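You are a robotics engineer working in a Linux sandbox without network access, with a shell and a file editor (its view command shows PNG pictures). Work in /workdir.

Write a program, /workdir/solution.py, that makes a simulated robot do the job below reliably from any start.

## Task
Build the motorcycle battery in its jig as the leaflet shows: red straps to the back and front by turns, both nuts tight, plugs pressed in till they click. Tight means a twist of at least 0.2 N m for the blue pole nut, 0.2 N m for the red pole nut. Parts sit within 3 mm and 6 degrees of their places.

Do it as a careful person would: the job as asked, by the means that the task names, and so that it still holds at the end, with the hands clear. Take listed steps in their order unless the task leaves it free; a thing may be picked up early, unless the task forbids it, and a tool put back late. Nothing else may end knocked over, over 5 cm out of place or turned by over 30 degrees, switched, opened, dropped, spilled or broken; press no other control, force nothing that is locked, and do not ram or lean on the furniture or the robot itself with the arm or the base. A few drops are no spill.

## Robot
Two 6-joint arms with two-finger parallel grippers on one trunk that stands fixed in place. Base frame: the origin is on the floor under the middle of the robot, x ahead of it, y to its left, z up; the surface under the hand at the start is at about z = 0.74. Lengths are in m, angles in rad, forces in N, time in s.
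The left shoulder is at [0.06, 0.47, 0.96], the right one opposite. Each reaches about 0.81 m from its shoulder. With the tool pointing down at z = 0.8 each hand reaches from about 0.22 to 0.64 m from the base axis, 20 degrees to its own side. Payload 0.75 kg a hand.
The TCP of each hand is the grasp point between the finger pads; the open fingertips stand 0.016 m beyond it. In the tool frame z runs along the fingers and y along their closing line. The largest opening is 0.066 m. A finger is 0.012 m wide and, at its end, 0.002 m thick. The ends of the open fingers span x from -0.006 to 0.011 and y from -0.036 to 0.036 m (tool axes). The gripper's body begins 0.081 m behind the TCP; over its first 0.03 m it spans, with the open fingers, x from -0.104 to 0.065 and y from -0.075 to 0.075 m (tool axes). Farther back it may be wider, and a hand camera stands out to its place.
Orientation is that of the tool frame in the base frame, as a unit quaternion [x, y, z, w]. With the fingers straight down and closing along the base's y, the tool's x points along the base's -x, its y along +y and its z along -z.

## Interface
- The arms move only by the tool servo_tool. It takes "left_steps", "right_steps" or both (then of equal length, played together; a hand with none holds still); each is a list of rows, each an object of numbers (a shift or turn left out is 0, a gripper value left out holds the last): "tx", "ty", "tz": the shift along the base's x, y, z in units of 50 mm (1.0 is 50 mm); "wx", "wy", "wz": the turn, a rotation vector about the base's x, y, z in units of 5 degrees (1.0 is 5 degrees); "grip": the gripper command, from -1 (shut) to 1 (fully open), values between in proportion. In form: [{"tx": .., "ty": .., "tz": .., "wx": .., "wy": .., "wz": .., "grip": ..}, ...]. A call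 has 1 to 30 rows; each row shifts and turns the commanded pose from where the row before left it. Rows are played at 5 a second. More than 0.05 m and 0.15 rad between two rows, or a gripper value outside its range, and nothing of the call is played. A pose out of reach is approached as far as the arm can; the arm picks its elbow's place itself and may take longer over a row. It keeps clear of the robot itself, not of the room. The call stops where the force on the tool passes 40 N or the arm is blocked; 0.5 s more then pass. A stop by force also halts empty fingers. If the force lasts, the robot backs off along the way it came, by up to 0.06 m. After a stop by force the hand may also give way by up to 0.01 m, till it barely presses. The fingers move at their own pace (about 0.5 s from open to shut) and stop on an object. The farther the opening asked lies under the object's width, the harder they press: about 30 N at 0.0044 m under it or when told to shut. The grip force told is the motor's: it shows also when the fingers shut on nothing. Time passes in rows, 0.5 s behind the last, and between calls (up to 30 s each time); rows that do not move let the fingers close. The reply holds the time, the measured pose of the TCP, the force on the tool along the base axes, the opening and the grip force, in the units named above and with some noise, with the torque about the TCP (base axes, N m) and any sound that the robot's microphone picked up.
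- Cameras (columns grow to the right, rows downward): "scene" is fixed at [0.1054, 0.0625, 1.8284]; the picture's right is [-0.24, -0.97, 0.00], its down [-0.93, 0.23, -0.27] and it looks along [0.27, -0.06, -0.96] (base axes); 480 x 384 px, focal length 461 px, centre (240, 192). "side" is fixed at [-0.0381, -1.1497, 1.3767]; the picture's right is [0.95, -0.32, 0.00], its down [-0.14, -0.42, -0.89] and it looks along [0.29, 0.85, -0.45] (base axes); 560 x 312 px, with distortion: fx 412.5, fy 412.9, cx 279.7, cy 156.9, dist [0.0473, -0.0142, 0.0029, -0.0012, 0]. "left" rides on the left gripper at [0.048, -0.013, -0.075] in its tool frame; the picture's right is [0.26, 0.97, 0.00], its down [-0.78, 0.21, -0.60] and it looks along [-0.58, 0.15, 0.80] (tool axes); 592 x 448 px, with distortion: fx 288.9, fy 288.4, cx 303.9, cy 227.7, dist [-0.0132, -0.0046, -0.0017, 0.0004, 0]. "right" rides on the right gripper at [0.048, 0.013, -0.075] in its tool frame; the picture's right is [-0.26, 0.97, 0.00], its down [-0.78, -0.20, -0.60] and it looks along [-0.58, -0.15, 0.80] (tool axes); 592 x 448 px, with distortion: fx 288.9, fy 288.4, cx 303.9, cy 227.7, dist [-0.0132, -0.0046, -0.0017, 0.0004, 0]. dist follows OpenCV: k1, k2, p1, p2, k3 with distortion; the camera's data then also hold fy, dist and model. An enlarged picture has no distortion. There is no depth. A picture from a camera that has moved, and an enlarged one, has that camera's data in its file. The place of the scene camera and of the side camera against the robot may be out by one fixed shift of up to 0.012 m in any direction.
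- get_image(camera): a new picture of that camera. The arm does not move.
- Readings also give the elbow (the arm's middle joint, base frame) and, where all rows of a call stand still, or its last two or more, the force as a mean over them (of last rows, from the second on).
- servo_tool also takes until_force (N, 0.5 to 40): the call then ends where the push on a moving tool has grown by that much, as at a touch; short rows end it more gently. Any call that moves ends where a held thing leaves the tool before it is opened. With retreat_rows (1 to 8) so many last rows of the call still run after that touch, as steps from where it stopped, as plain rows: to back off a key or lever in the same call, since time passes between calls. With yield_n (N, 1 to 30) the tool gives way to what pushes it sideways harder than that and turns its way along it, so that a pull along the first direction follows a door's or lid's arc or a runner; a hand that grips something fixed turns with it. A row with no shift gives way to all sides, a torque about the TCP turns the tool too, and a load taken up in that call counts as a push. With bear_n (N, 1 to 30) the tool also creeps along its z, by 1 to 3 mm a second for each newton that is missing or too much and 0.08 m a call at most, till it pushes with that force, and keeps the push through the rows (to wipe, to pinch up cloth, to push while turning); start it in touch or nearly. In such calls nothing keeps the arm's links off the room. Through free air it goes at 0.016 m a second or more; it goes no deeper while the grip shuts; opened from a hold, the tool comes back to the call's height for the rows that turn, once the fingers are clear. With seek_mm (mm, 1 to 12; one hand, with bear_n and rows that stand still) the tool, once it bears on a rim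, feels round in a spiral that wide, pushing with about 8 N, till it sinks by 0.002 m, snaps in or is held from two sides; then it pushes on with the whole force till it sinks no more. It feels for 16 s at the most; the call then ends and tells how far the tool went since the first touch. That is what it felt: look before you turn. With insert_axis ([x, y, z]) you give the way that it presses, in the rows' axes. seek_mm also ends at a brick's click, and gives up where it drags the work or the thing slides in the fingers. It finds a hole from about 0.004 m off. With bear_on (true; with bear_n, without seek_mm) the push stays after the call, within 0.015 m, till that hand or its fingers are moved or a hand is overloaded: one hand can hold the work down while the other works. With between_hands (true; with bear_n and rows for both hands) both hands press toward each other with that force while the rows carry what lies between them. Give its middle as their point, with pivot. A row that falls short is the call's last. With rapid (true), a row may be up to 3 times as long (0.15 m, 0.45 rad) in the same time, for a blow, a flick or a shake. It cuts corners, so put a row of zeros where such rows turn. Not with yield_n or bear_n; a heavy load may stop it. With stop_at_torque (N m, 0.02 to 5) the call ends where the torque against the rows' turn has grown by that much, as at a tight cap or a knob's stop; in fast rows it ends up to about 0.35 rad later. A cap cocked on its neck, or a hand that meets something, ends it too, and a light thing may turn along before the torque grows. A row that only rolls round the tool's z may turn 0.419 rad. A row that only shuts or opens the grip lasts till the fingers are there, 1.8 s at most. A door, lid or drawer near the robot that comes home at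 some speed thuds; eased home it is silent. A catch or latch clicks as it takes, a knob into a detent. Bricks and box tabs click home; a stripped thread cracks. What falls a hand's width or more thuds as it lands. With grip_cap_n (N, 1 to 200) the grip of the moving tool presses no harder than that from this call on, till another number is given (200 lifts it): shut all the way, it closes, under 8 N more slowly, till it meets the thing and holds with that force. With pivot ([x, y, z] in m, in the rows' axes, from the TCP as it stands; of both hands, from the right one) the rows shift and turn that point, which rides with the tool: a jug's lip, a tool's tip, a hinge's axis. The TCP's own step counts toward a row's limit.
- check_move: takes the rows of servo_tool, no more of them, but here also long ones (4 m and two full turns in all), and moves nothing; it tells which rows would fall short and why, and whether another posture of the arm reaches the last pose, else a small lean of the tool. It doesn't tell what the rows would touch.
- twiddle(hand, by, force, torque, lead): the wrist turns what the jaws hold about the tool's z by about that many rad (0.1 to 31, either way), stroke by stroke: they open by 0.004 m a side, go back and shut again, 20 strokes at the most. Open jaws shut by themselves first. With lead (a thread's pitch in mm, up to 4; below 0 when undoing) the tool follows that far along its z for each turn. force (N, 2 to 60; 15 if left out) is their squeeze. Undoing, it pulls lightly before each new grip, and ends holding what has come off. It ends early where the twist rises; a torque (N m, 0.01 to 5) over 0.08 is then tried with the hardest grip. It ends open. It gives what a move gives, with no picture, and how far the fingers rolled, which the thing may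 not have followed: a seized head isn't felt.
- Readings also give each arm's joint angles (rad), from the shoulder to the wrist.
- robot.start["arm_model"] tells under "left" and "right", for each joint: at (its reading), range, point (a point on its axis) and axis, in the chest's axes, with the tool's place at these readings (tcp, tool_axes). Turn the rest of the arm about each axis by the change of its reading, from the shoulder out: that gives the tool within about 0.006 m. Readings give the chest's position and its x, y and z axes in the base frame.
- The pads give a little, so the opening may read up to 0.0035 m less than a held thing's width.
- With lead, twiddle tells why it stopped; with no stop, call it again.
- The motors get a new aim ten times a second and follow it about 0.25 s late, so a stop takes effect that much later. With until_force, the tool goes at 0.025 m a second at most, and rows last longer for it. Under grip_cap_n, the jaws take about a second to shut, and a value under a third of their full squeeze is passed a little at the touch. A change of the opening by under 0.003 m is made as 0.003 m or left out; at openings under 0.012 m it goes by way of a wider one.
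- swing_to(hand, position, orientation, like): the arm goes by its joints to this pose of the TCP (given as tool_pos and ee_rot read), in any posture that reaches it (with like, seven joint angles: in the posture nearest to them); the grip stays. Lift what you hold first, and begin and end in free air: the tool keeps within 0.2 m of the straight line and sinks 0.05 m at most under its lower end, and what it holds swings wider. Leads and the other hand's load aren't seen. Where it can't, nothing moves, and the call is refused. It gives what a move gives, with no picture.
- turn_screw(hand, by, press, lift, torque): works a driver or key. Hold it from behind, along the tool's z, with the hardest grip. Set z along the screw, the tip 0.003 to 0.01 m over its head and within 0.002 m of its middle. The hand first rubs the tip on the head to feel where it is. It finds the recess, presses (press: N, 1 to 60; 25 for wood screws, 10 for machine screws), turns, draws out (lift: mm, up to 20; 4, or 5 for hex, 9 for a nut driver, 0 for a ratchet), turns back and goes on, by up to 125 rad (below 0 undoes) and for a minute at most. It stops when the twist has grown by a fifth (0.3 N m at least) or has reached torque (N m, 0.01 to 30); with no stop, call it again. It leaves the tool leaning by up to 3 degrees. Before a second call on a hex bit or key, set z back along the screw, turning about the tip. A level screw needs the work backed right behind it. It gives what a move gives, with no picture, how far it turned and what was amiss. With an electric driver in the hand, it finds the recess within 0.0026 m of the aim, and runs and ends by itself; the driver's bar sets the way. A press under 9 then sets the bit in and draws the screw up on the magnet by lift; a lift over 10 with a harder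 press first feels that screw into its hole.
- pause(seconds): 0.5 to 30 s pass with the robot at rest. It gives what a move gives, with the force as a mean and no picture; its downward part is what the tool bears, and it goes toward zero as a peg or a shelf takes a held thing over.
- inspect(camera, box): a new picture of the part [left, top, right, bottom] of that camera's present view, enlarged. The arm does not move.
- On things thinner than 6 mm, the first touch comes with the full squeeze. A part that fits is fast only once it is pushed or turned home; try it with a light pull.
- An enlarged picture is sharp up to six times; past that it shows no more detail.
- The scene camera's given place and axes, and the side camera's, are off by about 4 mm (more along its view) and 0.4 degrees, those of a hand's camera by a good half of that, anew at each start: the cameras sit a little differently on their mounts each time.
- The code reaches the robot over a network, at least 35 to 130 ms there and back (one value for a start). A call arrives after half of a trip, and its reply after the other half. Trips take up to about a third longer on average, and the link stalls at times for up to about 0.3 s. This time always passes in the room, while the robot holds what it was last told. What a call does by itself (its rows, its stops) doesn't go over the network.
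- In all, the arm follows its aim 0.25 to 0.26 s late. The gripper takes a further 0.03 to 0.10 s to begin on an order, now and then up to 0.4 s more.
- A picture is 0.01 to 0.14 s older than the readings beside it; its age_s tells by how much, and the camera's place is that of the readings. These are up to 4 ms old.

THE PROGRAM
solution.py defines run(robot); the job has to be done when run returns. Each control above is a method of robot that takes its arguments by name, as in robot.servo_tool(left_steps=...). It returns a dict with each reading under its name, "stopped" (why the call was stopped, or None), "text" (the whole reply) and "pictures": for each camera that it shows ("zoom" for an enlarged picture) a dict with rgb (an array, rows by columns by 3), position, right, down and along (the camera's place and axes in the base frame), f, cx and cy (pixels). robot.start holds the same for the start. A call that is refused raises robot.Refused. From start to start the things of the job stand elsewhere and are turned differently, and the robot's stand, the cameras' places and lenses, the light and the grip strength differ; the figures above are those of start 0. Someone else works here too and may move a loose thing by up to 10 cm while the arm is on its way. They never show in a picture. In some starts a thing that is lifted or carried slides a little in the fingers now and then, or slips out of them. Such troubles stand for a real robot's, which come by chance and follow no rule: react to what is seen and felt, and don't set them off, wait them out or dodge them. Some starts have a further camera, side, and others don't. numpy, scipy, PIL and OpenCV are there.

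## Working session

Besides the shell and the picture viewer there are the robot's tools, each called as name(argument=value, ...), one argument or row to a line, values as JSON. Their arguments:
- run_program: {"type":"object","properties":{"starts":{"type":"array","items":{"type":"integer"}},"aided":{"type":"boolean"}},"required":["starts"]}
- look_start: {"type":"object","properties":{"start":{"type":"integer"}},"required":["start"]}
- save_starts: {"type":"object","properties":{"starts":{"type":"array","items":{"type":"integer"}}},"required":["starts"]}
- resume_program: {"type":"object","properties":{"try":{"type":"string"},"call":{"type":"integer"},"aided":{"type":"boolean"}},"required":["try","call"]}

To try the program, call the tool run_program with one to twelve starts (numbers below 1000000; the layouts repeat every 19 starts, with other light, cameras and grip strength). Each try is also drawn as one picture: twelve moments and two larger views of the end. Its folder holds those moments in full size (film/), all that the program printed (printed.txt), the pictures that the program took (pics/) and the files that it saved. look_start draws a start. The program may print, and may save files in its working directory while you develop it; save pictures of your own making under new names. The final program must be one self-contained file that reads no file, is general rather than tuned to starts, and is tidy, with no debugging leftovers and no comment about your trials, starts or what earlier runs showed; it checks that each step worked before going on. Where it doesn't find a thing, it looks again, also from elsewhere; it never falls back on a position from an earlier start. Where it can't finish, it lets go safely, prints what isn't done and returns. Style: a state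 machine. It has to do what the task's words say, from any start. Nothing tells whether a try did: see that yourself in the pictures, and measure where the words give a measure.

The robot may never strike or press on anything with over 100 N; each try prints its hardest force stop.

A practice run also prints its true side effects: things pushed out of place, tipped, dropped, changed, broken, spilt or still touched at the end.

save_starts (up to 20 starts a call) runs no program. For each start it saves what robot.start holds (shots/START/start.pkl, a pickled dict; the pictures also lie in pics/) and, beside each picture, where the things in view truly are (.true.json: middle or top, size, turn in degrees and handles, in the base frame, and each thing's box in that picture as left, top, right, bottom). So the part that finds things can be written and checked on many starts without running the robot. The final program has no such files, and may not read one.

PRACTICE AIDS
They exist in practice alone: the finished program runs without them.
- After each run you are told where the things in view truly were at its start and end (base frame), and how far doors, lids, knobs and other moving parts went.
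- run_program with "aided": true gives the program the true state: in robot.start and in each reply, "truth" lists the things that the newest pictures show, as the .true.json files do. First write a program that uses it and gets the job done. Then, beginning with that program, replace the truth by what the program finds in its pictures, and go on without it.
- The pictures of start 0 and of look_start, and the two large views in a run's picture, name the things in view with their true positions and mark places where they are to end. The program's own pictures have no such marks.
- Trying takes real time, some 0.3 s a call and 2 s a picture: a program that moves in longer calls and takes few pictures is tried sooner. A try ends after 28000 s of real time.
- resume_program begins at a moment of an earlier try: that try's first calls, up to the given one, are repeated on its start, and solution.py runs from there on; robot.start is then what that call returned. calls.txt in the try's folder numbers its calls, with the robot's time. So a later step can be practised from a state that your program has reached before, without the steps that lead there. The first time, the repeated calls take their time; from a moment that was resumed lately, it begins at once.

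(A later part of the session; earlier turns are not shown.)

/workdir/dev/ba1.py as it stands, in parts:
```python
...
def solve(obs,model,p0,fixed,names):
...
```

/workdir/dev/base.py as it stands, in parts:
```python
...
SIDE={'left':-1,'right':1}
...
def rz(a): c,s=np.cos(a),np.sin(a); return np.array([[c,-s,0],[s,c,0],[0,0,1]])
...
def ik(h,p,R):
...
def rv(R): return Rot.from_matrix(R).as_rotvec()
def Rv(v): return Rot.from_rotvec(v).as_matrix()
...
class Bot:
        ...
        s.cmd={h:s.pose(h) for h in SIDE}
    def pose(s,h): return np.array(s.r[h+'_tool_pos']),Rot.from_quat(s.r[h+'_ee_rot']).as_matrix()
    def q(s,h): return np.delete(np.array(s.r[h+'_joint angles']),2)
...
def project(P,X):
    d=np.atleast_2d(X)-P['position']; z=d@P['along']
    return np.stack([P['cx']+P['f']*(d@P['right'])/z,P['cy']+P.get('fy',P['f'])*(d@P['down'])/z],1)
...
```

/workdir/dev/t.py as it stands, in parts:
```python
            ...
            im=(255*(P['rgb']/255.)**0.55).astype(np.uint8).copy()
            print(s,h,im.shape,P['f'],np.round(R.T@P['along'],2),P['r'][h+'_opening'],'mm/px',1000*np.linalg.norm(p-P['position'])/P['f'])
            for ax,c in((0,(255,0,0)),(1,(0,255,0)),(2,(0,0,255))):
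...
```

View /tmp/a.png

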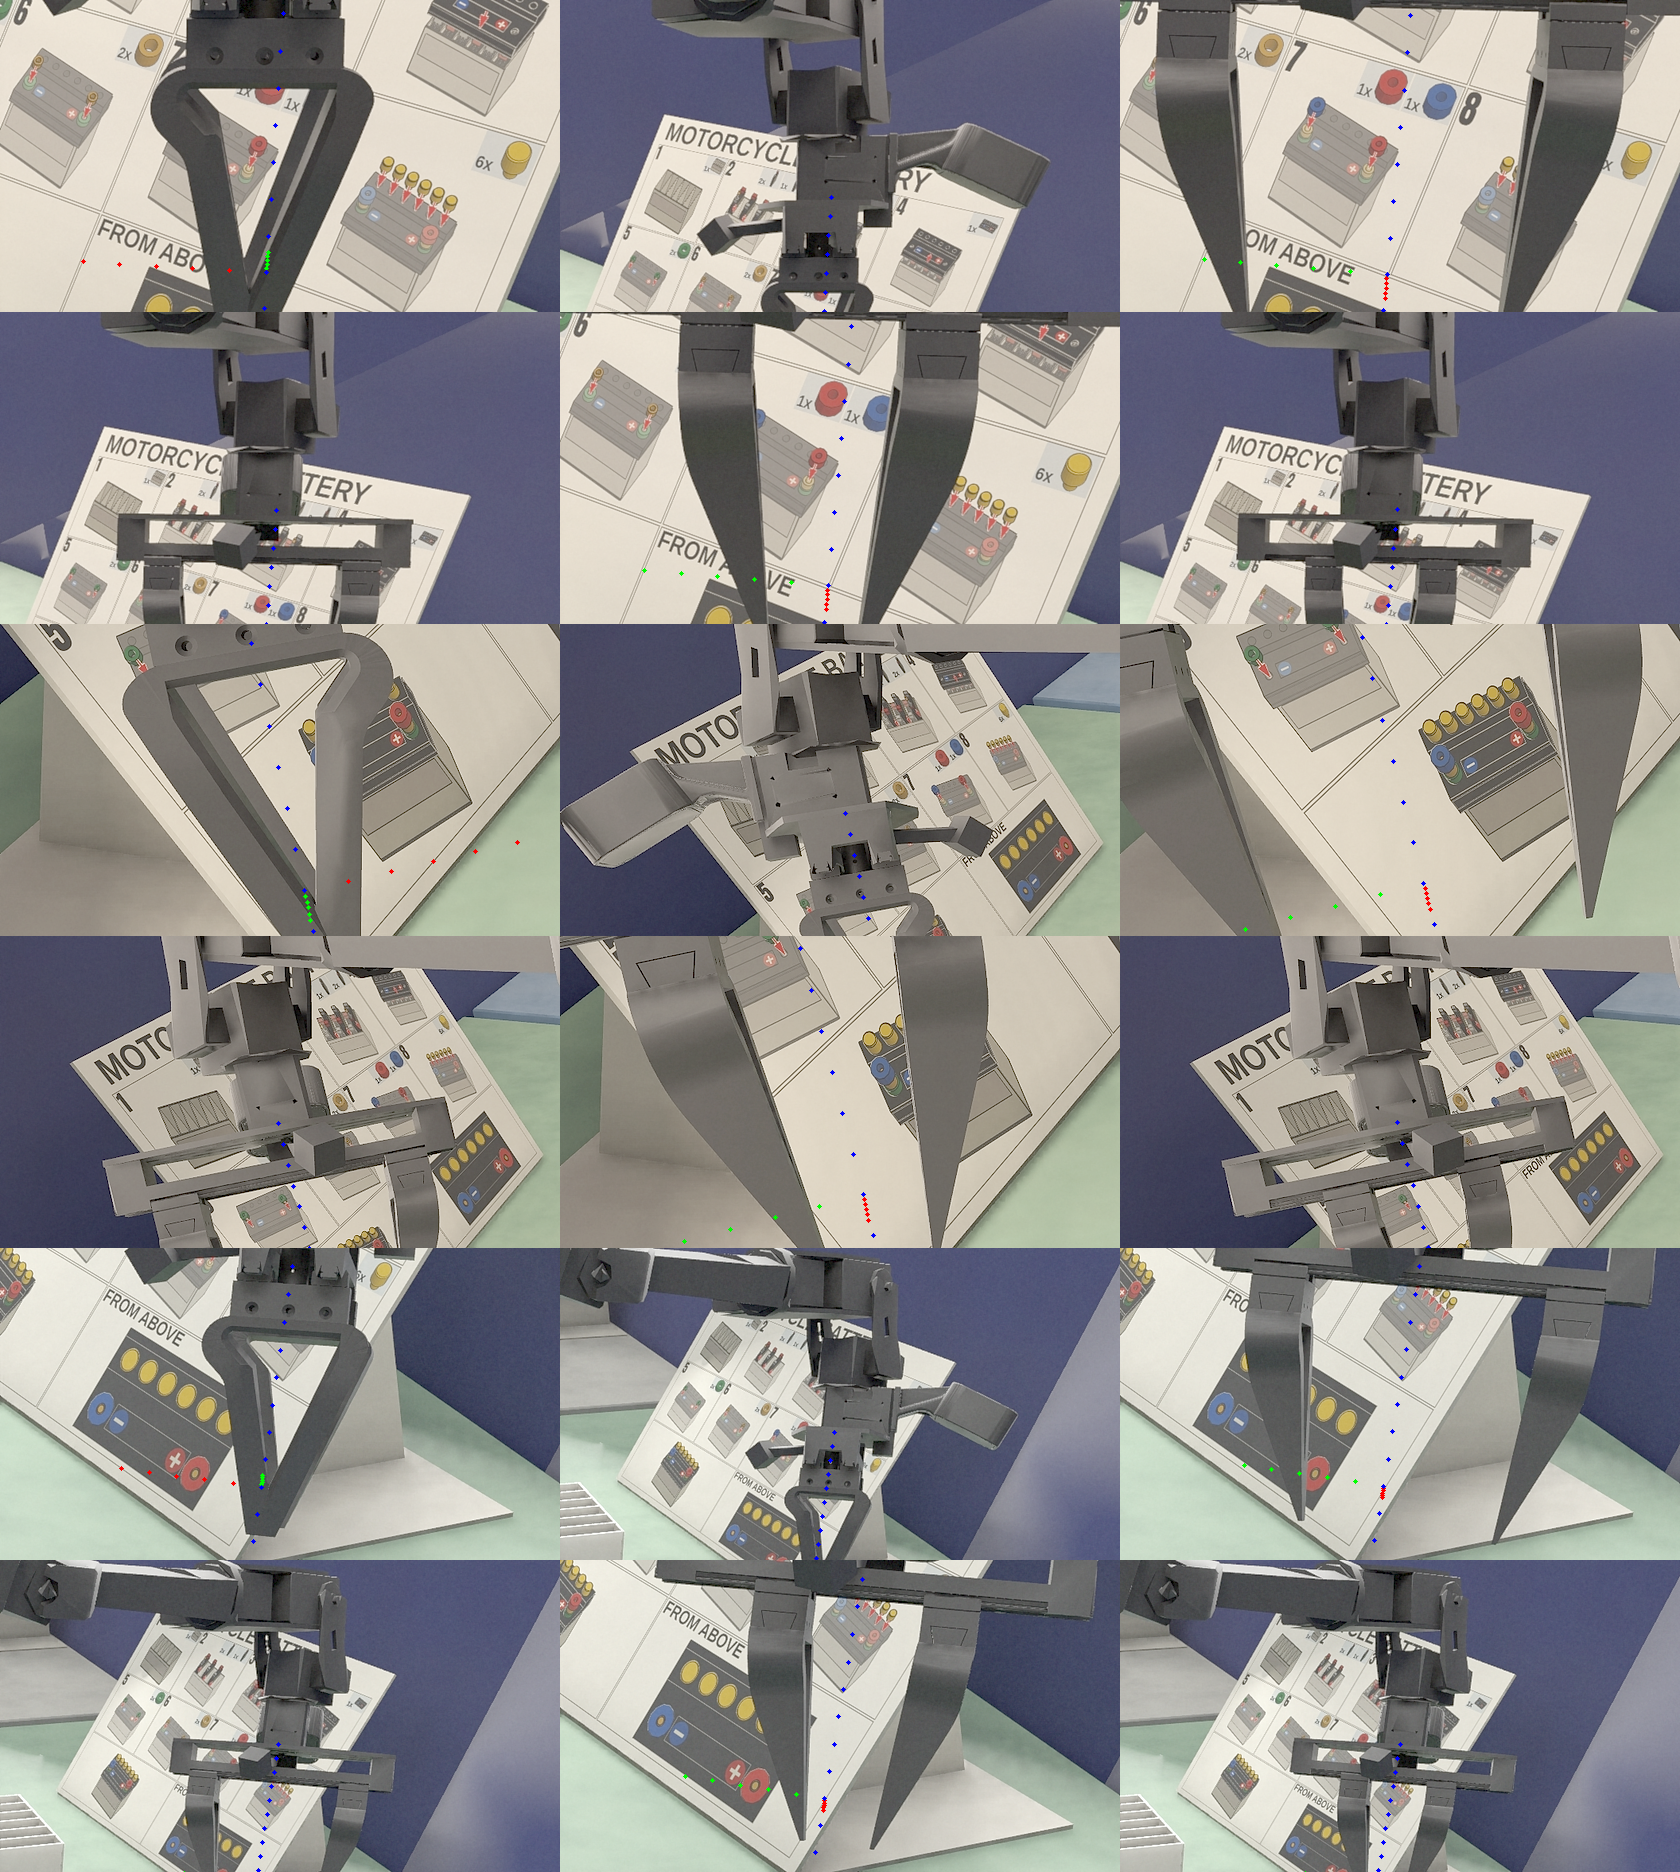

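```bash
cd /workdir/dev; cat > vis0.py <<'E'
import cv2
from scipy.spatial import ConvexHull
from scipy.ndimage import gaussian_filter1d
from base import *
def frame(R=None,p=(0,0,0)):
    T=np.eye(4); T[:3,3]=p
    if R is not None: T[:3,:3]=R
    return T
def inv(T): return frame(T[:3,:3].T,-T[:3,:3].T@T[:3,3])
def apply(T,X): return np.asarray(X)@T[:3,:3].T+T[:3,3]
def twist(x): return frame(Rv(x[3:]),x[:3])
def untwist(T): return np.r_[T[:3,3],rv(T[:3,:3])]
ANY,BRIGHT,DARK,RED,BLUE,YELLOW,GREEN,OFFMAT=range(8)
def channels(rgb):
    r,g,b=rgb[...,0],rgb[...,1],rgb[...,2]; s=r+g+b+0.2
    lum=0.35*np.log(s); green=(g-0.5*(r+b))/s
    return np.stack([lum,lum,-lum,(r-np.maximum(g,b))/s,(b-r)/s,1.3*(0.65*r+0.35*g-b)/s,2*green,-2*green],-1)
class Solid:
    def __init__(s,points):
        s.points=np.array(points,float); e=ConvexHull(s.points).equations
        s.planes=e[np.unique(np.round(e,5),axis=0,return_index=True)[1]]
    def hides(s,X,eye,grow=0.0):
        a=X@s.planes[:,:3].T+s.planes[:,3]-grow; b=s.planes[:,:3]@eye+s.planes[:,3]-grow
        with np.errstate(divide='ignore',invalid='ignore'): t=a/(a-b)
        enter=np.where(a>0,np.where(b>0,2,t),0).max(1); leave=np.where((b>0)&(a<=0),t,1).min(1)
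        return enter<leave
def box(lo,hi): return Solid([[x,y,z] for x in(lo[0],hi[0]) for y in(lo[1],hi[1]) for z in(lo[2],hi[2])])
def prism(x,y,r,z0,z1,n=12):
    a=np.arange(n)*2*np.pi/n
    return Solid([[x+r*np.cos(t),y+r*np.sin(t),z] for t in a for z in(z0,z1)])
class Shape:
    def __init__(s): s.rows=[]; s.solids=[]; s.barrels=[]
    def line(s,a,b,inward,kind,step=0.003,n=None):
        a,b=np.array(a,float),np.array(b,float); L=np.linalg.norm(b-a); n=n or max(2,int(L/step))
        for t in (np.arange(n)+1)/(n+1): s.rows.append(np.r_[a+(b-a)*t,(b-a)/L,inward,kind])
    def rect(s,lo,hi,z,kind,n=(None,None)):
        (x0,y0),(x1,y1)=lo,hi
        s.line([x0,y0,z],[x0,y1,z],[1,0,0],kind,n=n[1]); s.line([x1,y0,z],[x1,y1,z],[-1,0,0],kind,n=n[1])
        s.line([x0,y0,z],[x1,y0,z],[0,1,0],kind,n=n[0]); s.line([x0,y1,z],[x1,y1,z],[0,-1,0],kind,n=n[0])
    def circle(s,c,r,kind,n=16,u=(1,0,0),v=(0,1,0)):
        u,v=np.array(u),np.array(v)
        for a in np.arange(n)*2*np.pi/n:
            d=u*np.cos(a)+v*np.sin(a); s.rows.append(np.r_[np.array(c)+r*d,v*np.cos(a)-u*np.sin(a),-d,kind])
    def uprights(s,lo,hi,kind,n=None):
        for x,sx in((lo[0],1),(hi[0],-1)):
            for y,sy in((lo[1],1),(hi[1],-1)): s.line([x,y,lo[2]],[x,y,hi[2]],[sx,sy,0],kind,n=n)
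    def samples(s,eye):
        E=np.array(s.rows); return E
    def visible(s,E,eye):
        X=E[:,:3]; d=eye-X; X=X+0.0007*d/np.linalg.norm(d,axis=1,keepdims=True)
        ok=np.ones(len(X),bool)
        for so in s.solids: ok&=~so.hides(X,eye,-0.00015)
        return ok
def finger(sign,opening):
    pts=[]
    for z,x0,x1,t in((0.016,-0.006,0.007,0.002),(-0.032,-0.026,0.029,0.02),(-0.05,-0.031,0.031,0.022),(-0.08,-0.022,0.022,0.022)):
        pts+=[[x,sign*(opening/2+y),z] for x in(x0,x1) for y in(0,t)]
    return Solid(pts)
class View:
    def __init__(s,P):
        s.K=np.array([P['f'],P.get('fy',P['f'])]); s.c=np.array([P['cx'],P['cy']])-0.5; rgb=P['rgb']
        if 'dist' in P: rgb=cv2.undistort(rgb,np.array([[s.K[0],0,s.c[0]],[0,s.K[1],s.c[1]],[0,0,1]]),np.array(P['dist'],float))
        s.rgb=rgb; s.img=rgb.astype(np.float32)/255; s.size=np.array(rgb.shape[1::-1])
        u,_,v=np.linalg.svd(np.c_[P['right'],P['down'],P['along']]); s.T=frame(u@v,P['position']); s.blockers=[]
        h=P['cam']
        if h in SIDE:
            s.read=frame(Rot.from_quat(P['r'][h+'_ee_rot']).as_matrix(),P['r'][h+'_tool_pos']); s.mount=inv(s.read)@s.T
            s.blockers=[(inv(s.mount),finger(k,P['r'][h+'_opening']),0.003) for k in(-1,1)]
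    def px(s,X): return X[...,:2]/X[...,2:]*s.K+s.c
    def edges(s,shape,T):
        eye=inv(T)[:3,3]; E=shape.samples(eye); ok=shape.visible(E,eye)
        X=apply(T,E[:,:3]); u=s.px(X); ok&=(X[:,2]>0.02)&(u>4).all(1)&(u<s.size-5).all(1)
        for B,so,g in s.blockers:
            Bi=inv(B); ok&=~so.hides(apply(Bi,X),Bi[:3,3],g)
        return ok,E
    def normals(s,E,T):
        X=apply(T,E[:,:3]); u=s.px(X); t=s.px(X+1e-4*E[:,3:6]@T[:3,:3].T)-u; t/=np.linalg.norm(t,axis=1,keepdims=True)+1e-12
        n=np.c_[-t[:,1],t[:,0]]; w=s.px(X+1e-4*E[:,6:9]@T[:3,:3].T)-u
        return X,u,n*np.where((n*w).sum(1)<0,-1,1)[:,None]
    def match(s,u,n,kind,reach):
        k=np.arange(-np.ceil(reach)-4,np.ceil(reach)+5,1.0); t=np.c_[-n[:,1],n[:,0]]; prof=0
        for o in(-1.5,0,1.5):
            m=(u[:,None]+n[:,None]*k[None,:,None]+o*t[:,None]).astype(np.float32)
            prof=prof+cv2.remap(s.img,m[...,0],m[...,1],cv2.INTER_LINEAR,borderMode=cv2.BORDER_REPLICATE)/3
        G=gaussian_filter1d(channels(prof),0.9,axis=1,order=1,mode='nearest')
        G[...,ANY]=np.sqrt(G[...,ANY]**2+0.5*(G[...,RED]**2+G[...,BLUE]**2+G[...,GREEN]**2))
        g=G[np.arange(len(u)),:,kind]
        peak=np.zeros_like(g,bool); peak[:,1:-1]=(g[:,1:-1]>=g[:,:-2])&(g[:,1:-1]>g[:,2:])&(g[:,1:-1]>0.004)
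        sc=np.where(peak&(np.abs(k)<=reach+1),np.sqrt(np.clip(g,0,0.06))*np.exp(-(k/reach)**2),0)
        j=np.clip(sc.argmax(1),1,len(k)-2); i=np.arange(len(u)); a,b,c=g[i,j-1],g[i,j],g[i,j+1]
        d=k[j]+np.clip(0.5*(a-c)/np.minimum(a-2*b+c,-1e-9),-1,1)
        return d,np.where(sc[i,j]>0,np.clip(b/0.02,0,1),0)
    def shifts(s,shape,T,reach,rolls=(0,),scales=(1,),top=3):
        ok,E=s.edges(shape,T); E=E[ok][::max(1,ok.sum()//350)]
        if len(E)<10: return []
        X,u,n=s.normals(E,T); k=max(1,int(round(reach/20))); kind=E[:,9].astype(int)
        C=channels(cv2.GaussianBlur(s.img,(0,0),max(1.0,0.7*k))[::k,::k]); gy,gx=np.gradient(C,axis=(0,1))
        m=int(reach/k); pad=((2*m+40,)*2,(2*m+40,)*2,(0,0)); gx,gy=np.pad(gx,pad),np.pad(gy,pad)
        o=np.arange(-m,m+1); mid=u.mean(0); out=[]
        for a in rolls:
            for z in scales:
                R=rz(a)[:2,:2]; v=np.int32(np.round(((u-mid)@R.T*z+mid)/k))+2*m+40; w=n@R.T; S=0
                for (x,y),(nx,ny),c in zip(v,w,kind):
                    g=nx*gx[y-m:y+m+1,x-m:x+m+1,c]+ny*gy[y-m:y+m+1,x-m:x+m+1,c]
                    S=S+np.clip(np.abs(g) if c==ANY else g,-0.01,0.03)
                S=S.astype(np.float32)
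                for y,x in zip(*np.nonzero(S==cv2.dilate(S,np.ones((5,5))))): out.append((S[y,x],a,z,np.array([o[x],o[y]])*k))
        out.sort(key=lambda e:-e[0]); res=[]; seen=[]; Xm=X.mean(0)
        for sc,a,z,d in out:
            if any(np.linalg.norm(d-e)<4*k for e in seen): continue
            seen.append(d); r0=Xm/np.linalg.norm(Xm); r1=np.r_[(s.px(Xm)+d-s.c)/s.K,1]; r1/=np.linalg.norm(r1)
            res.append(frame(Rv(np.cross(r0,r1)))@frame(Rv(r0*a),Xm*(1/z-1))@T)
            if len(res)==top: break
        return res
    def fit(s,shape,T,prior=None,reaches=(8,6,4,3,2,2)):
        "T: object in camera; prior: (T0,pivot frame in camera,sigma6)"
        for it,reach in enumerate(reaches):
            if it in(0,2): ok,E=s.edges(shape,T); E=E[ok]
            if len(E)<8: return T,0,None
            X,u,n=s.normals(E,T); d,w=s.match(u,n,E[:,9].astype(int),reach)
            g=np.c_[n*s.K/X[:,2:],-(n*s.K*X[:,:2]).sum(1)/X[:,2]**2]; J=np.c_[g,np.cross(X,g)]; x=np.zeros(6)
            P=np.eye(6)*1e-6; r0=np.zeros(6)
            if prior is not None:
                T0,F,sig=prior; Fi=inv(F); p=F[:3,3]; A=np.zeros((6,6)); A[:3,:3]=A[3:,3:]=Fi[:3,:3]
                A[:3,3:]=Fi[:3,:3]@np.array([[0,p[2],-p[1]],[-p[2],0,p[0]],[p[1],-p[0],0]])
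                P=A/sig[:,None]; r0=untwist(Fi@T@inv(T0)@F)/sig
            for c in(reach,reach*0.5,max(0.6,reach*0.25)):
                ww=w/(1+((d-J@x)/c)**2)**2*0.3
                H=J.T@(J*ww[:,None])+P.T@P; x=np.linalg.solve(H,J.T@(ww*d)-P.T@r0)
            T=twist(x)@T
        r=d-J@x; s.last=(E,u+n*d[:,None],n,w*(np.abs(r)<1.2),r)
        return T,np.sum(w*np.exp(-(r/1.0)**2))/len(E),H
    def draw(s,shape,T,im=None):
        im=s.rgb.copy() if im is None else im; ok,E=s.edges(shape,T)
        for p in s.px(apply(T,E[ok,:3])): cv2.circle(im,tuple(np.int32(np.round(p*16))),14,(255,0,255),-1,cv2.LINE_AA,4)
        return im
def sheet(tiles,n,path):
    H=max(t.shape[0] for t in tiles); W=max(t.shape[1] for t in tiles)
    tiles=[np.pad(t,((0,H-t.shape[0]),(0,W-t.shape[1]),(0,0))) for t in tiles]
    while len(tiles)%n: tiles.append(tiles[0]*0)
    cv2.imwrite(path,np.vstack([np.hstack(tiles[i:i+n]) for i in range(0,len(tiles),n)])[...,::-1])
CP=dict(W=.074,L=.142,H=.104,pitch=.023,cw=.021,cl=.069,pW=.124,pL=.2,pz=.004,sy=.053,sz=.068,sr=.0095,by=.043,bw=.011,bd=.013,bz=.024,ew=.024,ed=.013)
def case_shape(p,solids=True):
    s=Shape(); W,L,H=p['W']/2,p['L']/2,p['H']
    s.rect((-W,-L),(W,L),H,BRIGHT,(24,46))
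    for i in range(6):
        y=(2.5-i)*p['pitch']; s.rect((-p['cl']/2,y-p['cw']/2),(p['cl']/2,y+p['cw']/2),H,DARK,(14,4))
    s.uprights((-W,-L,0.03),(W,L,H),ANY,20)
    s.rect((-p['pW']/2,-p['pL']/2),(p['pW']/2,p['pL']/2),p['pz'],BRIGHT,(30,50))
    for k,c in((1,BLUE),(-1,RED)): s.circle((-W,k*p['sy'],p['sz']),p['sr'],c,16,(0,1,0),(0,0,1))
    if solids:
        s.solids=[box((-W,-L,0),(W,L,H))]
        for kx in(-1,1):
            for ky in(-1,1): s.solids.append(box((kx*W,ky*p['by']-p['bw'],0),(kx*(W+p['bd']),ky*p['by']+p['bw'],p['bz'])))
            s.solids.append(box((-p['ew'],kx*L,0),(p['ew'],kx*(L+p['ed']),p['bz'])))
    return s
E
cat > cal1.py <<'E'
from vis0 import *
import sys
case=case_shape(CP); out={}
for st,(X,Y) in {11:(.46,.03),15:(.41,-.07),6:(.41,.08)}.items():
    D=pickle.load(open(f'../runs/006_start{st}/data.pkl','rb')); W=frame(None,(X,Y,.74)); tiles=[]; out[st]=[]
    for i,P in enumerate(D['pics']):
        if not P['tag'].startswith('case'): continue
        t=time.time(); v=View(P); T0=inv(v.T)@W; prior=(T0,inv(v.mount),np.array([.008]*3+[.08]*3))
        best=max((v.fit(case,T,prior)+(v.last,) for T in v.shifts(case,T0,45,(-.07,-.035,0,.035,.07),(0.96,1,1.04))),key=lambda a:a[1])
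        T=best[0]; true=W@inv(T)@inv(v.mount); h=P['cam']; q=ik(h,v.read[:3,3],v.read[:3,:3])
        dp=true[:3,3]-v.read[:3,3]; dw=rv(true[:3,:3]@v.read[:3,:3].T)
        if st==11: print(h[0],P['tag'][4:].ljust(2),'%.2f'%best[1],np.round(dp*1000,1),np.round(np.degrees(dw),1),'dq',np.round(np.degrees(ik(h,true[:3,3],true[:3,:3])-q),1) if ik(h,true[:3,3],true[:3,:3]) is not None else None,np.round(q,2),'%.1fs'%(time.time()-t))
        tiles.append(v.draw(case,T)); out[st].append(dict(i=i,h=h,T=T,q=q,true=true,read=v.read,score=best[1],last=best[3],K=v.K,c=v.c,tag=P['tag'],mount=v.mount))
    print(st,np.round([o['score'] for o in out[st]],2))
    if st==11: sheet(tiles[::6][:9],3,'/tmp/a.png')
pickle.dump(out,open('cal1.pkl','wb'))
E
python3 cal1.py
```

```text
l    0.57 [-1.3  0.9 -4.5] [-1.2  2.3  0.6] dq [-0.9  0.2  0.2  2.8  0.1 -0.7] [ 0.84  0.46  1.23 -0.1   1.11 -2.49] 0.2s
l    0.45 [-0.7 -0.4 -1.7] [-1.3  2.6 -0.6] dq [-0.9  1.1 -1.8  2.9  1.5 -1.3] [ 0.83  0.84  0.66 -0.03  1.53 -2.42] 0.2s
l    0.55 [-1.6 -3.9 -0.1] [-2.5  1.3  0.7] dq [-0.4  0.1  0.6  3.7 -0.3 -1.4] [ 0.5   0.21  1.69  0.51  0.85 -2.32] 0.2s
l +1 0.54 [ 0.1 -3.9 -0.4] [-2.5  1.8  0.5] dq [-0.7  0.7 -0.1  3.8  0.5 -1.4] [ 0.5   0.19  1.71  0.51  0.86 -2.32] 0.2s
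l -1 0.54 [-1.8 -4.3 -1. ] [-2.6  1.1  0.6] dq [-0.4  0.1  0.9  3.9 -0.7 -1.7] [ 0.49  0.21  1.69  0.51  0.85 -2.34] 0.2s
l    0.52 [ 1.1 -2.9  6.9] [-2.7  1.3 -0.4] dq [-0.7  0.6 -1.2  3.   1.6 -1.1] [ 0.44  0.59  1.22  0.62  1.29 -1.93] 0.2s
l    0.63 [ 4.7  4.2 -5.1] [-0.1  5.3  1.2] dq [-2.4  1.6 -3.3  5.5  2.9 -3.4] [ 1.09  0.4   1.28 -0.53  1.27 -1.47] 0.2s
l    0.60 [ 2.  -4.4  1.6] [-1.8  4.5 -0.3] dq [-1.3  2.9 -4.7  4.2  4.7 -0.9] [ 0.67  0.5   1.19  0.25  1.29 -0.88] 0.2s
l    0.64 [ 1.8 -1.6 -0.5] [-1.7  5.1 -0.9] dq [-1.8  5.4 -9.8  5.1  6.9 -1. ] [ 0.79  0.74  0.65  0.04  1.71 -0.64] 0.2s
l    0.54 [ 4.7 -5.3  2.3] [-2.3  3.6  0.3] dq [-1.4  1.8 -2.6  4.1  3.5 -1.4] [ 0.65  0.17  1.89  0.59  0.65 -0.48] 0.2s
l +1 0.54 [ 4.7 -5.7  2.3] [-2.3  3.6  0.3] dq [-1.4  1.9 -2.6  4.2  3.5 -1.5] [ 0.64  0.14  1.91  0.6   0.65 -0.48] 0.2s
l -1 0.53 [ 4.5 -5.5  2.2] [-2.2  3.6  0.3] dq [-1.3  1.9 -2.6  4.1  3.5 -1.4] [ 0.64  0.17  1.89  0.59  0.64 -0.48] 0.2s
l    0.62 [ 2.2  3.5 -5.7] [0.3 4.9 1.8] dq [-1.9  1.5 -3.   5.   2.7 -2.9] [ 1.17  0.46  1.32 -0.61  1.3  -0.47] 0.2s
l    0.60 [ 0.2 -1.8 -2.2] [-1.   5.3  0.2] dq [-1.6  3.2 -5.8  4.8  5.  -2. ] [ 0.9   0.69  0.91 -0.15  1.45 -0.42] 0.2s
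l    0.64 [ 1.1 -1.8 -2. ] [-0.9  5.4 -0.2] dq [-1.8  4.1 -7.7  4.8  5.8 -2.1] [ 0.95  0.7   0.77 -0.19  1.65 -0.25] 0.2s
l    0.66 [ 0.9 -2.2 -3.2] [0.2 5.2 0.5] dq [-1.6  3.3 -6.1  4.5  4.7 -2.6] [ 1.14  0.62  0.92 -0.38  1.59  0.46] 0.2s
l    0.64 [ 1.6 -0.  -4.4] [0.3 4.7 1.3] dq [-1.8  1.8 -3.2  4.9  2.9 -2.7] [ 1.16  0.37  1.39 -0.44  1.24  0.64] 0.2s
l +1 0.64 [ 1.9  0.1 -4.2] [0.3 4.8 1.2] dq [-1.8  1.8 -3.2  4.9  2.9 -2.7] [ 1.17  0.34  1.41 -0.43  1.24  0.64] 0.2s
l -1 0.64 [ 1.9 -0.1 -4.4] [0.3 4.7 1.3] dq [-1.8  1.9 -3.4  4.8  3.  -2.7] [ 1.16  0.37  1.4  -0.44  1.23  0.64] 0.2s
l    0.59 [ 2.7 -4.7  1.1] [-1.5  5.1 -0.7] dq [ -1.5   8.9 -17.    5.   10.6   0.1] [0.81 0.83 0.64 0.1  1.61 0.92] 0.2s
l    0.63 [ 1.9  0.6 -4.8] [0.6 4.5 1.3] dq [-1.6  1.8 -3.6  4.4  2.8 -2.6] [ 1.28  0.57  1.15 -0.56  1.4   1.27] 0.2s
l    0.69 [ 5.2 -3.1  2.4] [-2.   4.5 -1.2] dq [ -1.8   6.8 -12.5   5.1   7.9   0.3] [0.75 0.71 0.68 0.22 1.59 1.57] 0.2s
l    0.61 [ 4.6 -4.9  0.2] [-1.5  5.   0.2] dq [-1.7  3.8 -6.7  4.8  5.6 -1.3] [0.81 0.63 1.08 0.1  1.21 1.67] 0.2s
l    0.65 [ 5.6 -2.5 -0.5] [-1.5  5.  -0. ] dq [-2.2  2.8 -4.7  5.5  4.2 -2.4] [0.87 0.46 1.21 0.03 1.15 1.7 ] 0.2s
l +1 0.67 [ 6.1 -2.4 -0.2] [-1.6  5.  -0.1] dq [-2.2  2.9 -4.8  5.5  4.2 -2.4] [0.87 0.43 1.22 0.04 1.16 1.7 ] 0.2s
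l -1 0.65 [ 5.8 -2.5 -0.5] [-1.5  5.   0. ] dq [-2.1  2.9 -4.9  5.4  4.3 -2.3] [0.87 0.46 1.2  0.03 1.15 1.7 ] 0.2s
l    0.50 [ 0.3 -4.2  1.1] [-1.7  2.  -0.3] dq [-0.6  1.2 -1.8  2.8  1.3 -0.7] [0.72 0.54 1.07 0.24 1.24 2.27] 0.2s
l    0.68 [ 6.2  0.7 -4. ] [-0.1  5.2  1.3] dq [-2.1  2.9 -5.8  5.5  4.4 -3.5] [ 1.08  0.64  1.06 -0.46  1.23  2.88] 0.2s
r    0.56 [-1.6 -6.3 -7.9] [-0.7 -3.   1.5] dq [ 0.6 -4.   9.2 -2.7 -6.7 -0.4] [ 0.9   0.82  0.67 -0.08  1.4  -2.07] 0.2s
r    0.49 [ 2.6 -3.8 -1.5] [-0.5 -0.   2. ] dq [-0.6 -0.9  1.9  0.1 -1.9 -2. ] [ 1.14  0.61  1.17 -0.61  1.11 -1.72] 0.2s
r    0.63 [ 5.2 -6.1 -6.5] [-0.7 -0.4  1.8] dq [-0.9  0.1  1.1  0.2 -1.  -2.9] [ 0.84  0.43  1.23 -0.04  1.13 -1.46] 0.2s
r +1 0.57 [ 5.9 -6.4 -6. ] [-0.8 -0.4  1.7] dq [-1.   0.1  0.9  0.2 -0.7 -2.9] [ 0.85  0.4   1.25 -0.03  1.13 -1.44] 0.2s
r -1 0.54 [ 5.7 -5.8 -6.4] [-0.8 -0.3  1.8] dq [-0.9  0.3  0.8  0.2 -0.7 -2.9] [ 0.84  0.42  1.24 -0.04  1.12 -1.46] 0.2s
r    0.54 [ 1.5 -6.2 -8.3] [-1.5 -0.7  1.7] dq [-0.3  0.5  0.3 -1.1  0.3 -1.9] [ 0.65  0.5   1.34  0.48  0.98 -1.37] 0.2s
r    0.61 [-3.2 -6.3 -9.2] [-1.5 -2.8  0.9] dq [ 0.5 -4.1  8.7 -2.7 -5.1 -3.5] [ 0.56  0.92  0.57  0.54  1.62 -1.22] 0.2s
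r    0.71 [ 2.5 -6.7 -5.9] [-0.9 -0.5  1.6] dq [-0.4 -1.   3.1 -0.6 -1.8 -1.8] [ 0.92  0.77  0.76 -0.09  1.43 -0.92] 0.2s
r    0.65 [ 2.7 -5.3 -1.4] [-0.5 -0.5  2. ] dq [-0.4 -1.5  3.1 -0.7 -2.4 -1.2] [ 1.19  0.62  1.09 -0.58  1.32 -0.6 ] 0.2s
r    0.52 [-0.1 -3.9 -3.3] [-0.5 -1.   1.8] dq [-0.1 -0.7  2.  -1.  -1.9 -1. ] [ 1.06  0.38  1.53 -0.39  0.85  0.03] 0.2s
r +1 0.60 [ 0.8 -4.3 -3.3] [-0.6 -1.   2.1] dq [-0.3 -0.7  2.  -0.6 -1.9 -1.8] [ 1.06  0.35  1.53 -0.38  0.86  0.03] 0.2s
r -1 0.58 [ 0.2 -4.6 -3.4] [-0.5 -1.   2.2] dq [-0.3 -0.8  2.3 -0.8 -2.1 -1.6] [ 1.06  0.38  1.53 -0.39  0.85  0.04] 0.2s
r    0.57 [ 3.4 -6.3 -3.5] [-0.5 -0.7  1.4] dq [-0.5 -1.2  2.8 -0.6 -1.9 -1.4] [ 1.07  0.52  1.03 -0.24  1.39  0.12] 0.2s
r    0.59 [ 0.7 -6.5 -6.2] [-0.7 -0.9  1.5] dq [-0.3 -0.5  2.  -0.5 -1.3 -2.1] [0.85 0.46 1.32 0.15 1.01 0.18] 0.2s
r    0.54 [ 1.4 -6.9 -5.7] [-0.7 -0.9  1.4] dq [-0.4 -0.6  1.9 -0.4 -1.1 -2. ] [0.85 0.39 1.34 0.17 1.06 0.28] 0.2s
r    0.67 [ 0.4 -4.9 -3.8] [-0.5 -1.2  1.8] dq [-0.2 -0.7  2.  -0.6 -1.7 -1.8] [ 1.03  0.28  1.55 -0.16  0.86  0.71] 0.2s
r    0.56 [ 2.2 -5.  -5.7] [-0.9 -0.6  1.3] dq [-0.5 -0.   1.  -0.1 -0.4 -2.1] [0.88 0.37 1.37 0.17 0.92 1.33] 0.2s
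r +1 0.54 [ 2.6 -5.3 -6.2] [-0.9 -0.6  1.3] dq [-0.5  0.   1.  -0.  -0.4 -2.2] [0.87 0.37 1.37 0.19 0.93 1.32] 0.2s
r -1 0.55 [ 2.2 -4.8 -6.1] [-0.9 -0.7  1.4] dq [-0.4  0.   0.9 -0.2 -0.5 -2. ] [0.87 0.4  1.36 0.18 0.92 1.33] 0.2s
r    0.61 [ 0.3 -3.1 -3.4] [-0.8 -1.   1.6] dq [-0.2 -0.2  0.9 -0.2 -0.6 -2. ] [ 0.99  0.22  1.66 -0.04  0.68  1.33] 0.2s
r    0.64 [ 1.1 -4.5 -8.3] [-1.2 -0.4  1.4] dq [-0.3  0.5  0.4 -0.4  0.2 -1.8] [0.75 0.5  1.31 0.41 0.87 1.99] 0.2s
r    0.57 [ 3.5 -5.4 -8.7] [-1.1 -0.4  1.2] dq [-0.6  0.5  0.5 -0.2  0.1 -2.1] [0.75 0.45 1.22 0.35 1.04 2.12] 0.2s
r    0.61 [ 3.3 -4.7 -3.3] [-0.7 -0.5  1.4] dq [-0.6 -0.2  0.9  0.3 -0.5 -2.3] [ 0.97  0.42  1.24 -0.06  0.99  2.33] 0.2s
r    0.47 [-0.3 -0.8 -2.9] [-1.2 -0.7  1.6] dq [ 0.1  0.1  0.4 -0.5 -0.3 -1.5] [ 1.08  0.53  1.34 -0.45  0.81  2.34] 0.2s
r +1 0.51 [-0.9 -0.9 -3.3] [-1.1 -0.7  1.6] dq [ 0.1  0.   0.6 -0.6 -0.4 -1.4] [ 1.08  0.53  1.36 -0.45  0.8   2.34] 0.2s
r -1 0.54 [-1.1 -1.1 -3.6] [-1.1 -0.8  1.7] dq [ 0.1 -0.1  0.9 -0.8 -0.8 -1.2] [ 1.08  0.55  1.36 -0.47  0.79  2.33] 0.2s
r    0.43 [ 1.4 -4.2 -4.4] [-0.6 -0.5  1.8] dq [-0.5 -0.3  1.5  0.4 -1.2 -2.5] [ 1.01  0.49  1.33 -0.21  0.84  2.38] 0.2s
r    0.52 [ 0.  -2.8 -1.7] [-0.5 -0.6  2.1] dq [-0.5 -0.6  1.3  0.8 -1.4 -3. ] [ 1.09  0.32  1.6  -0.46  0.63  2.71] 0.2s
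11 [0.57 0.45 0.55 0.54 0.54 0.52 0.63 0.6  0.64 0.54 0.54 0.53 0.62 0.6  0.64 0.66 0.64 0.64 0.64 0.59 0.63 0.69 0.61 0.65 0.67 0.65 0.5  0.68 0.56 0.49 0.63 0.57 0.54 0.54 0.61 0.71 0.65 0.52 0.6
 0.58 0.57 0.59 0.54 0.67 0.56 0.54 0.55 0.61 0.64 0.57 0.61 0.47 0.51 0.54 0.43 0.52]
15 [0.55 0.55 0.57 0.57 0.56 0.47 0.62 0.57 0.56 0.6  0.57 0.6  0.59 0.54 0.53 0.6  0.59 0.59 0.57 0.59 0.58 0.62 0.62 0.62 0.6  0.6  0.62 0.59 0.68 0.63 0.63 0.63 0.63 0.68 0.68 0.73 0.71 0.68 0.67
 0.65 0.7  0.7  0.68 0.65 0.58 0.62 0.63 0.66 0.59 0.61 0.61 0.64 0.65 0.62 0.62 0.68]
6 [0.5  0.48 0.58 0.6  0.6  0.52 0.58 0.5  0.6  0.66 0.68 0.65 0.62 0.57 0.58 0.59 0.59 0.59 0.58 0.57 0.63 0.63 0.66 0.66 0.69 0.68 0.57 0.69 0.41 0.48 0.49 0.45 0.46 0.45 0.49 0.44 0.39 0.4  0.49
 0.52 0.38 0.48 0.45 0.52 0.43 0.48 0.49 0.44 0.45 0.44 0.46 0.51 0.48 0.46 0.43 0.44]
```

View /tmp/a.png

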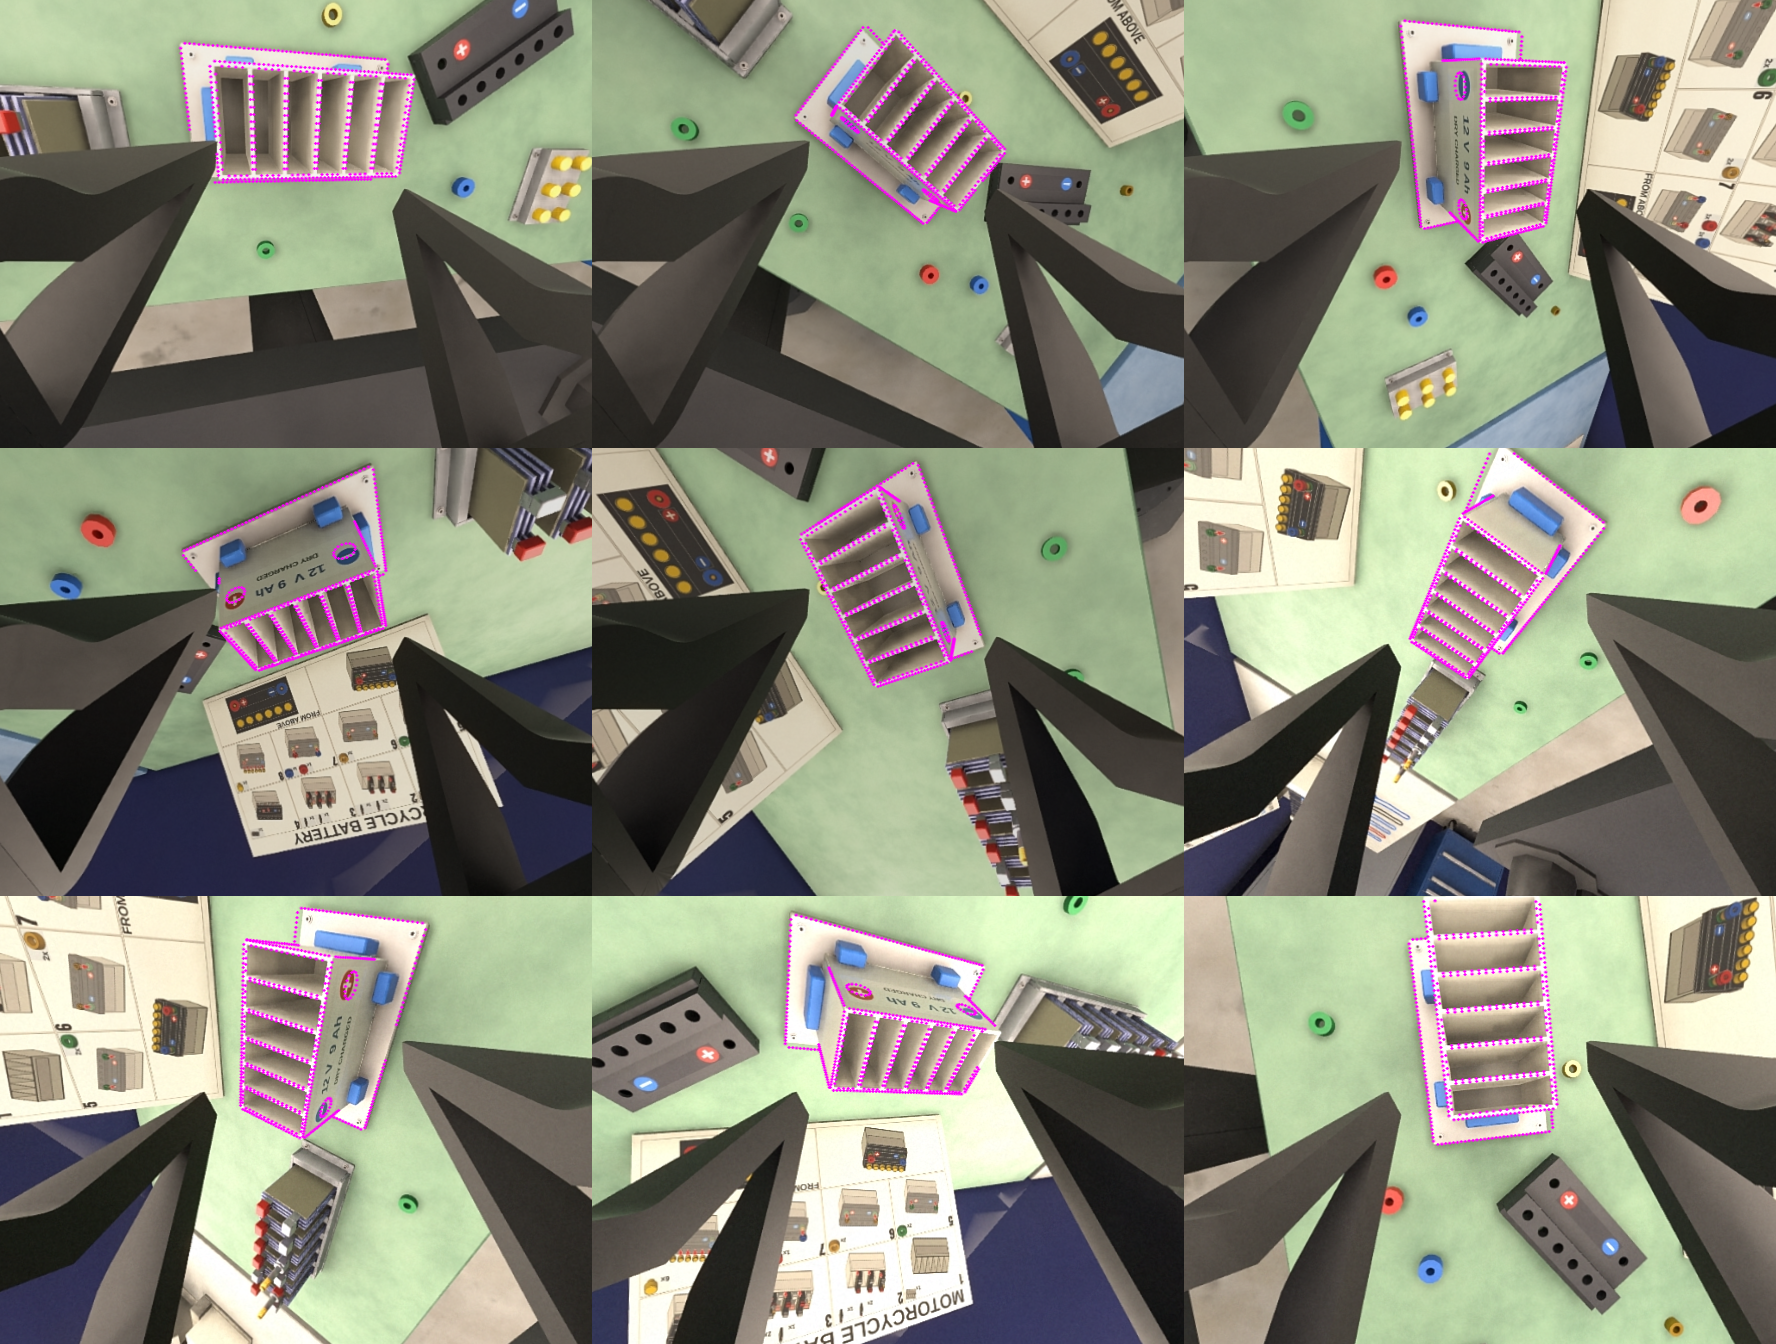

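```bash
cd /workdir/dev; cat > refine.py <<'E'
from vis0 import *
def refine(build,p,free,items,reaches=(6,4,3,2,2),priors=None,sig=0.003):
    "items: list of [view,T]; updates T in place"
    p=dict(p); p0=dict(p)
    for reach in reaches:
        sh=build(p); Hs=np.eye(len(free))/sig**2*0.1; gs=Hs@np.array([p0[k]-p[k] for k in free]); keep=[]; tot=[]
        alts=[build({**p,k:p[k]+1e-5}) for k in free]
        for it in items:
            v,T=it[:2]; ok,E=v.edges(sh,T); eye=inv(T)[:3,3]; E=E[ok]
            if len(E)<10: keep.append(None); continue
            X,u,n=v.normals(E,T); d,w=v.match(u,n,E[:,9].astype(int),reach)
            g=np.c_[n*v.K/X[:,2:],-(n*v.K*X[:,:2]).sum(1)/X[:,2]**2]; J=np.c_[g,np.cross(X,g)]
            Jp=np.array([((a.samples(eye)[ok,:3]-E[:,:3])@T[:3,:3].T*g).sum(1)/1e-5 for a in alts]).T
            ww=w/(1+(d/(reach*0.6))**2)**2
            A=np.linalg.inv(J.T@(J*ww[:,None])+np.diag([1/.005**2]*3+[1/.03**2]*3)); B=J.T@(Jp*ww[:,None]); a=J.T@(ww*d)
            Hs+=Jp.T@(Jp*ww[:,None])-B.T@A@B; gs+=Jp.T@(ww*d)-B.T@A@a; keep.append((A,B,a)); tot.append(np.mean(w*np.exp(-d**2)))
        x=np.linalg.solve(Hs,gs)
        for k,dx in zip(free,x): p[k]+=dx
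        for it,kk in zip(items,keep):
            if kk: it[1]=twist(kk[0]@(kk[2]-kk[1]@x))@it[1]
    print('score %.2f'%np.mean(tot),' '.join('%s=%.2f(%.2f)'%(k,p[k]*1000,s*1000) for k,s in zip(free,np.sqrt(np.diag(np.linalg.inv(Hs))))))
    return p
E
cat > cal2.py <<'E'
from refine import *
out=pickle.load(open('cal1.pkl','rb'))
for st in out:
    D=pickle.load(open(f'../runs/006_start{st}/data.pkl','rb'))
    for h in SIDE:
        items=[[View(D['pics'][o['i']]),o['T']] for o in out[st] if o['h']==h]
        p=refine(case_shape,CP,['W','L','H','cw','cl','pW','pL','sy','sz','sr'],items,(8,6,4,3,2,2))
        for o,it in zip([o for o in out[st] if o['h']==h],items): o['T']=it[1]
pickle.dump(out,open('cal2.pkl','wb'))
E
python3 cal2.py
```

```text
score 0.80 W=74.20(0.05) L=141.15(0.07) H=105.82(0.15) cw=19.56(0.03) cl=67.51(0.06) pW=119.15(0.10) pL=199.72(0.15) sy=53.44(0.09) sz=78.67(0.17) sr=9.48(0.07)
score 0.80 W=74.56(0.05) L=141.25(0.07) H=105.78(0.16) cw=19.48(0.03) cl=67.40(0.06) pW=119.38(0.10) pL=199.67(0.16) sy=53.53(0.07) sz=78.64(0.16) sr=9.47(0.05)
score 0.80 W=74.40(0.05) L=141.08(0.07) H=105.32(0.16) cw=19.32(0.03) cl=67.33(0.06) pW=119.33(0.10) pL=199.54(0.16) sy=53.39(0.09) sz=78.17(0.18) sr=9.43(0.07)
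score 0.87 W=74.15(0.05) L=141.11(0.07) H=105.55(0.17) cw=19.73(0.03) cl=67.49(0.06) pW=119.18(0.10) pL=199.23(0.16) sy=53.48(0.08) sz=78.09(0.19) sr=9.42(0.06)
score 0.83 W=74.06(0.04) L=141.01(0.06) H=106.18(0.25) cw=19.65(0.02) cl=67.56(0.05) pW=118.96(0.12) pL=199.77(0.23) sy=53.53(0.13) sz=78.33(0.30) sr=9.65(0.11)
score 0.71 W=75.50(0.06) L=141.99(0.08) H=106.64(0.21) cw=18.48(0.03) cl=66.55(0.06) pW=120.44(0.12) pL=201.21(0.18) sy=53.55(0.10) sz=79.98(0.22) sr=9.33(0.07)
```

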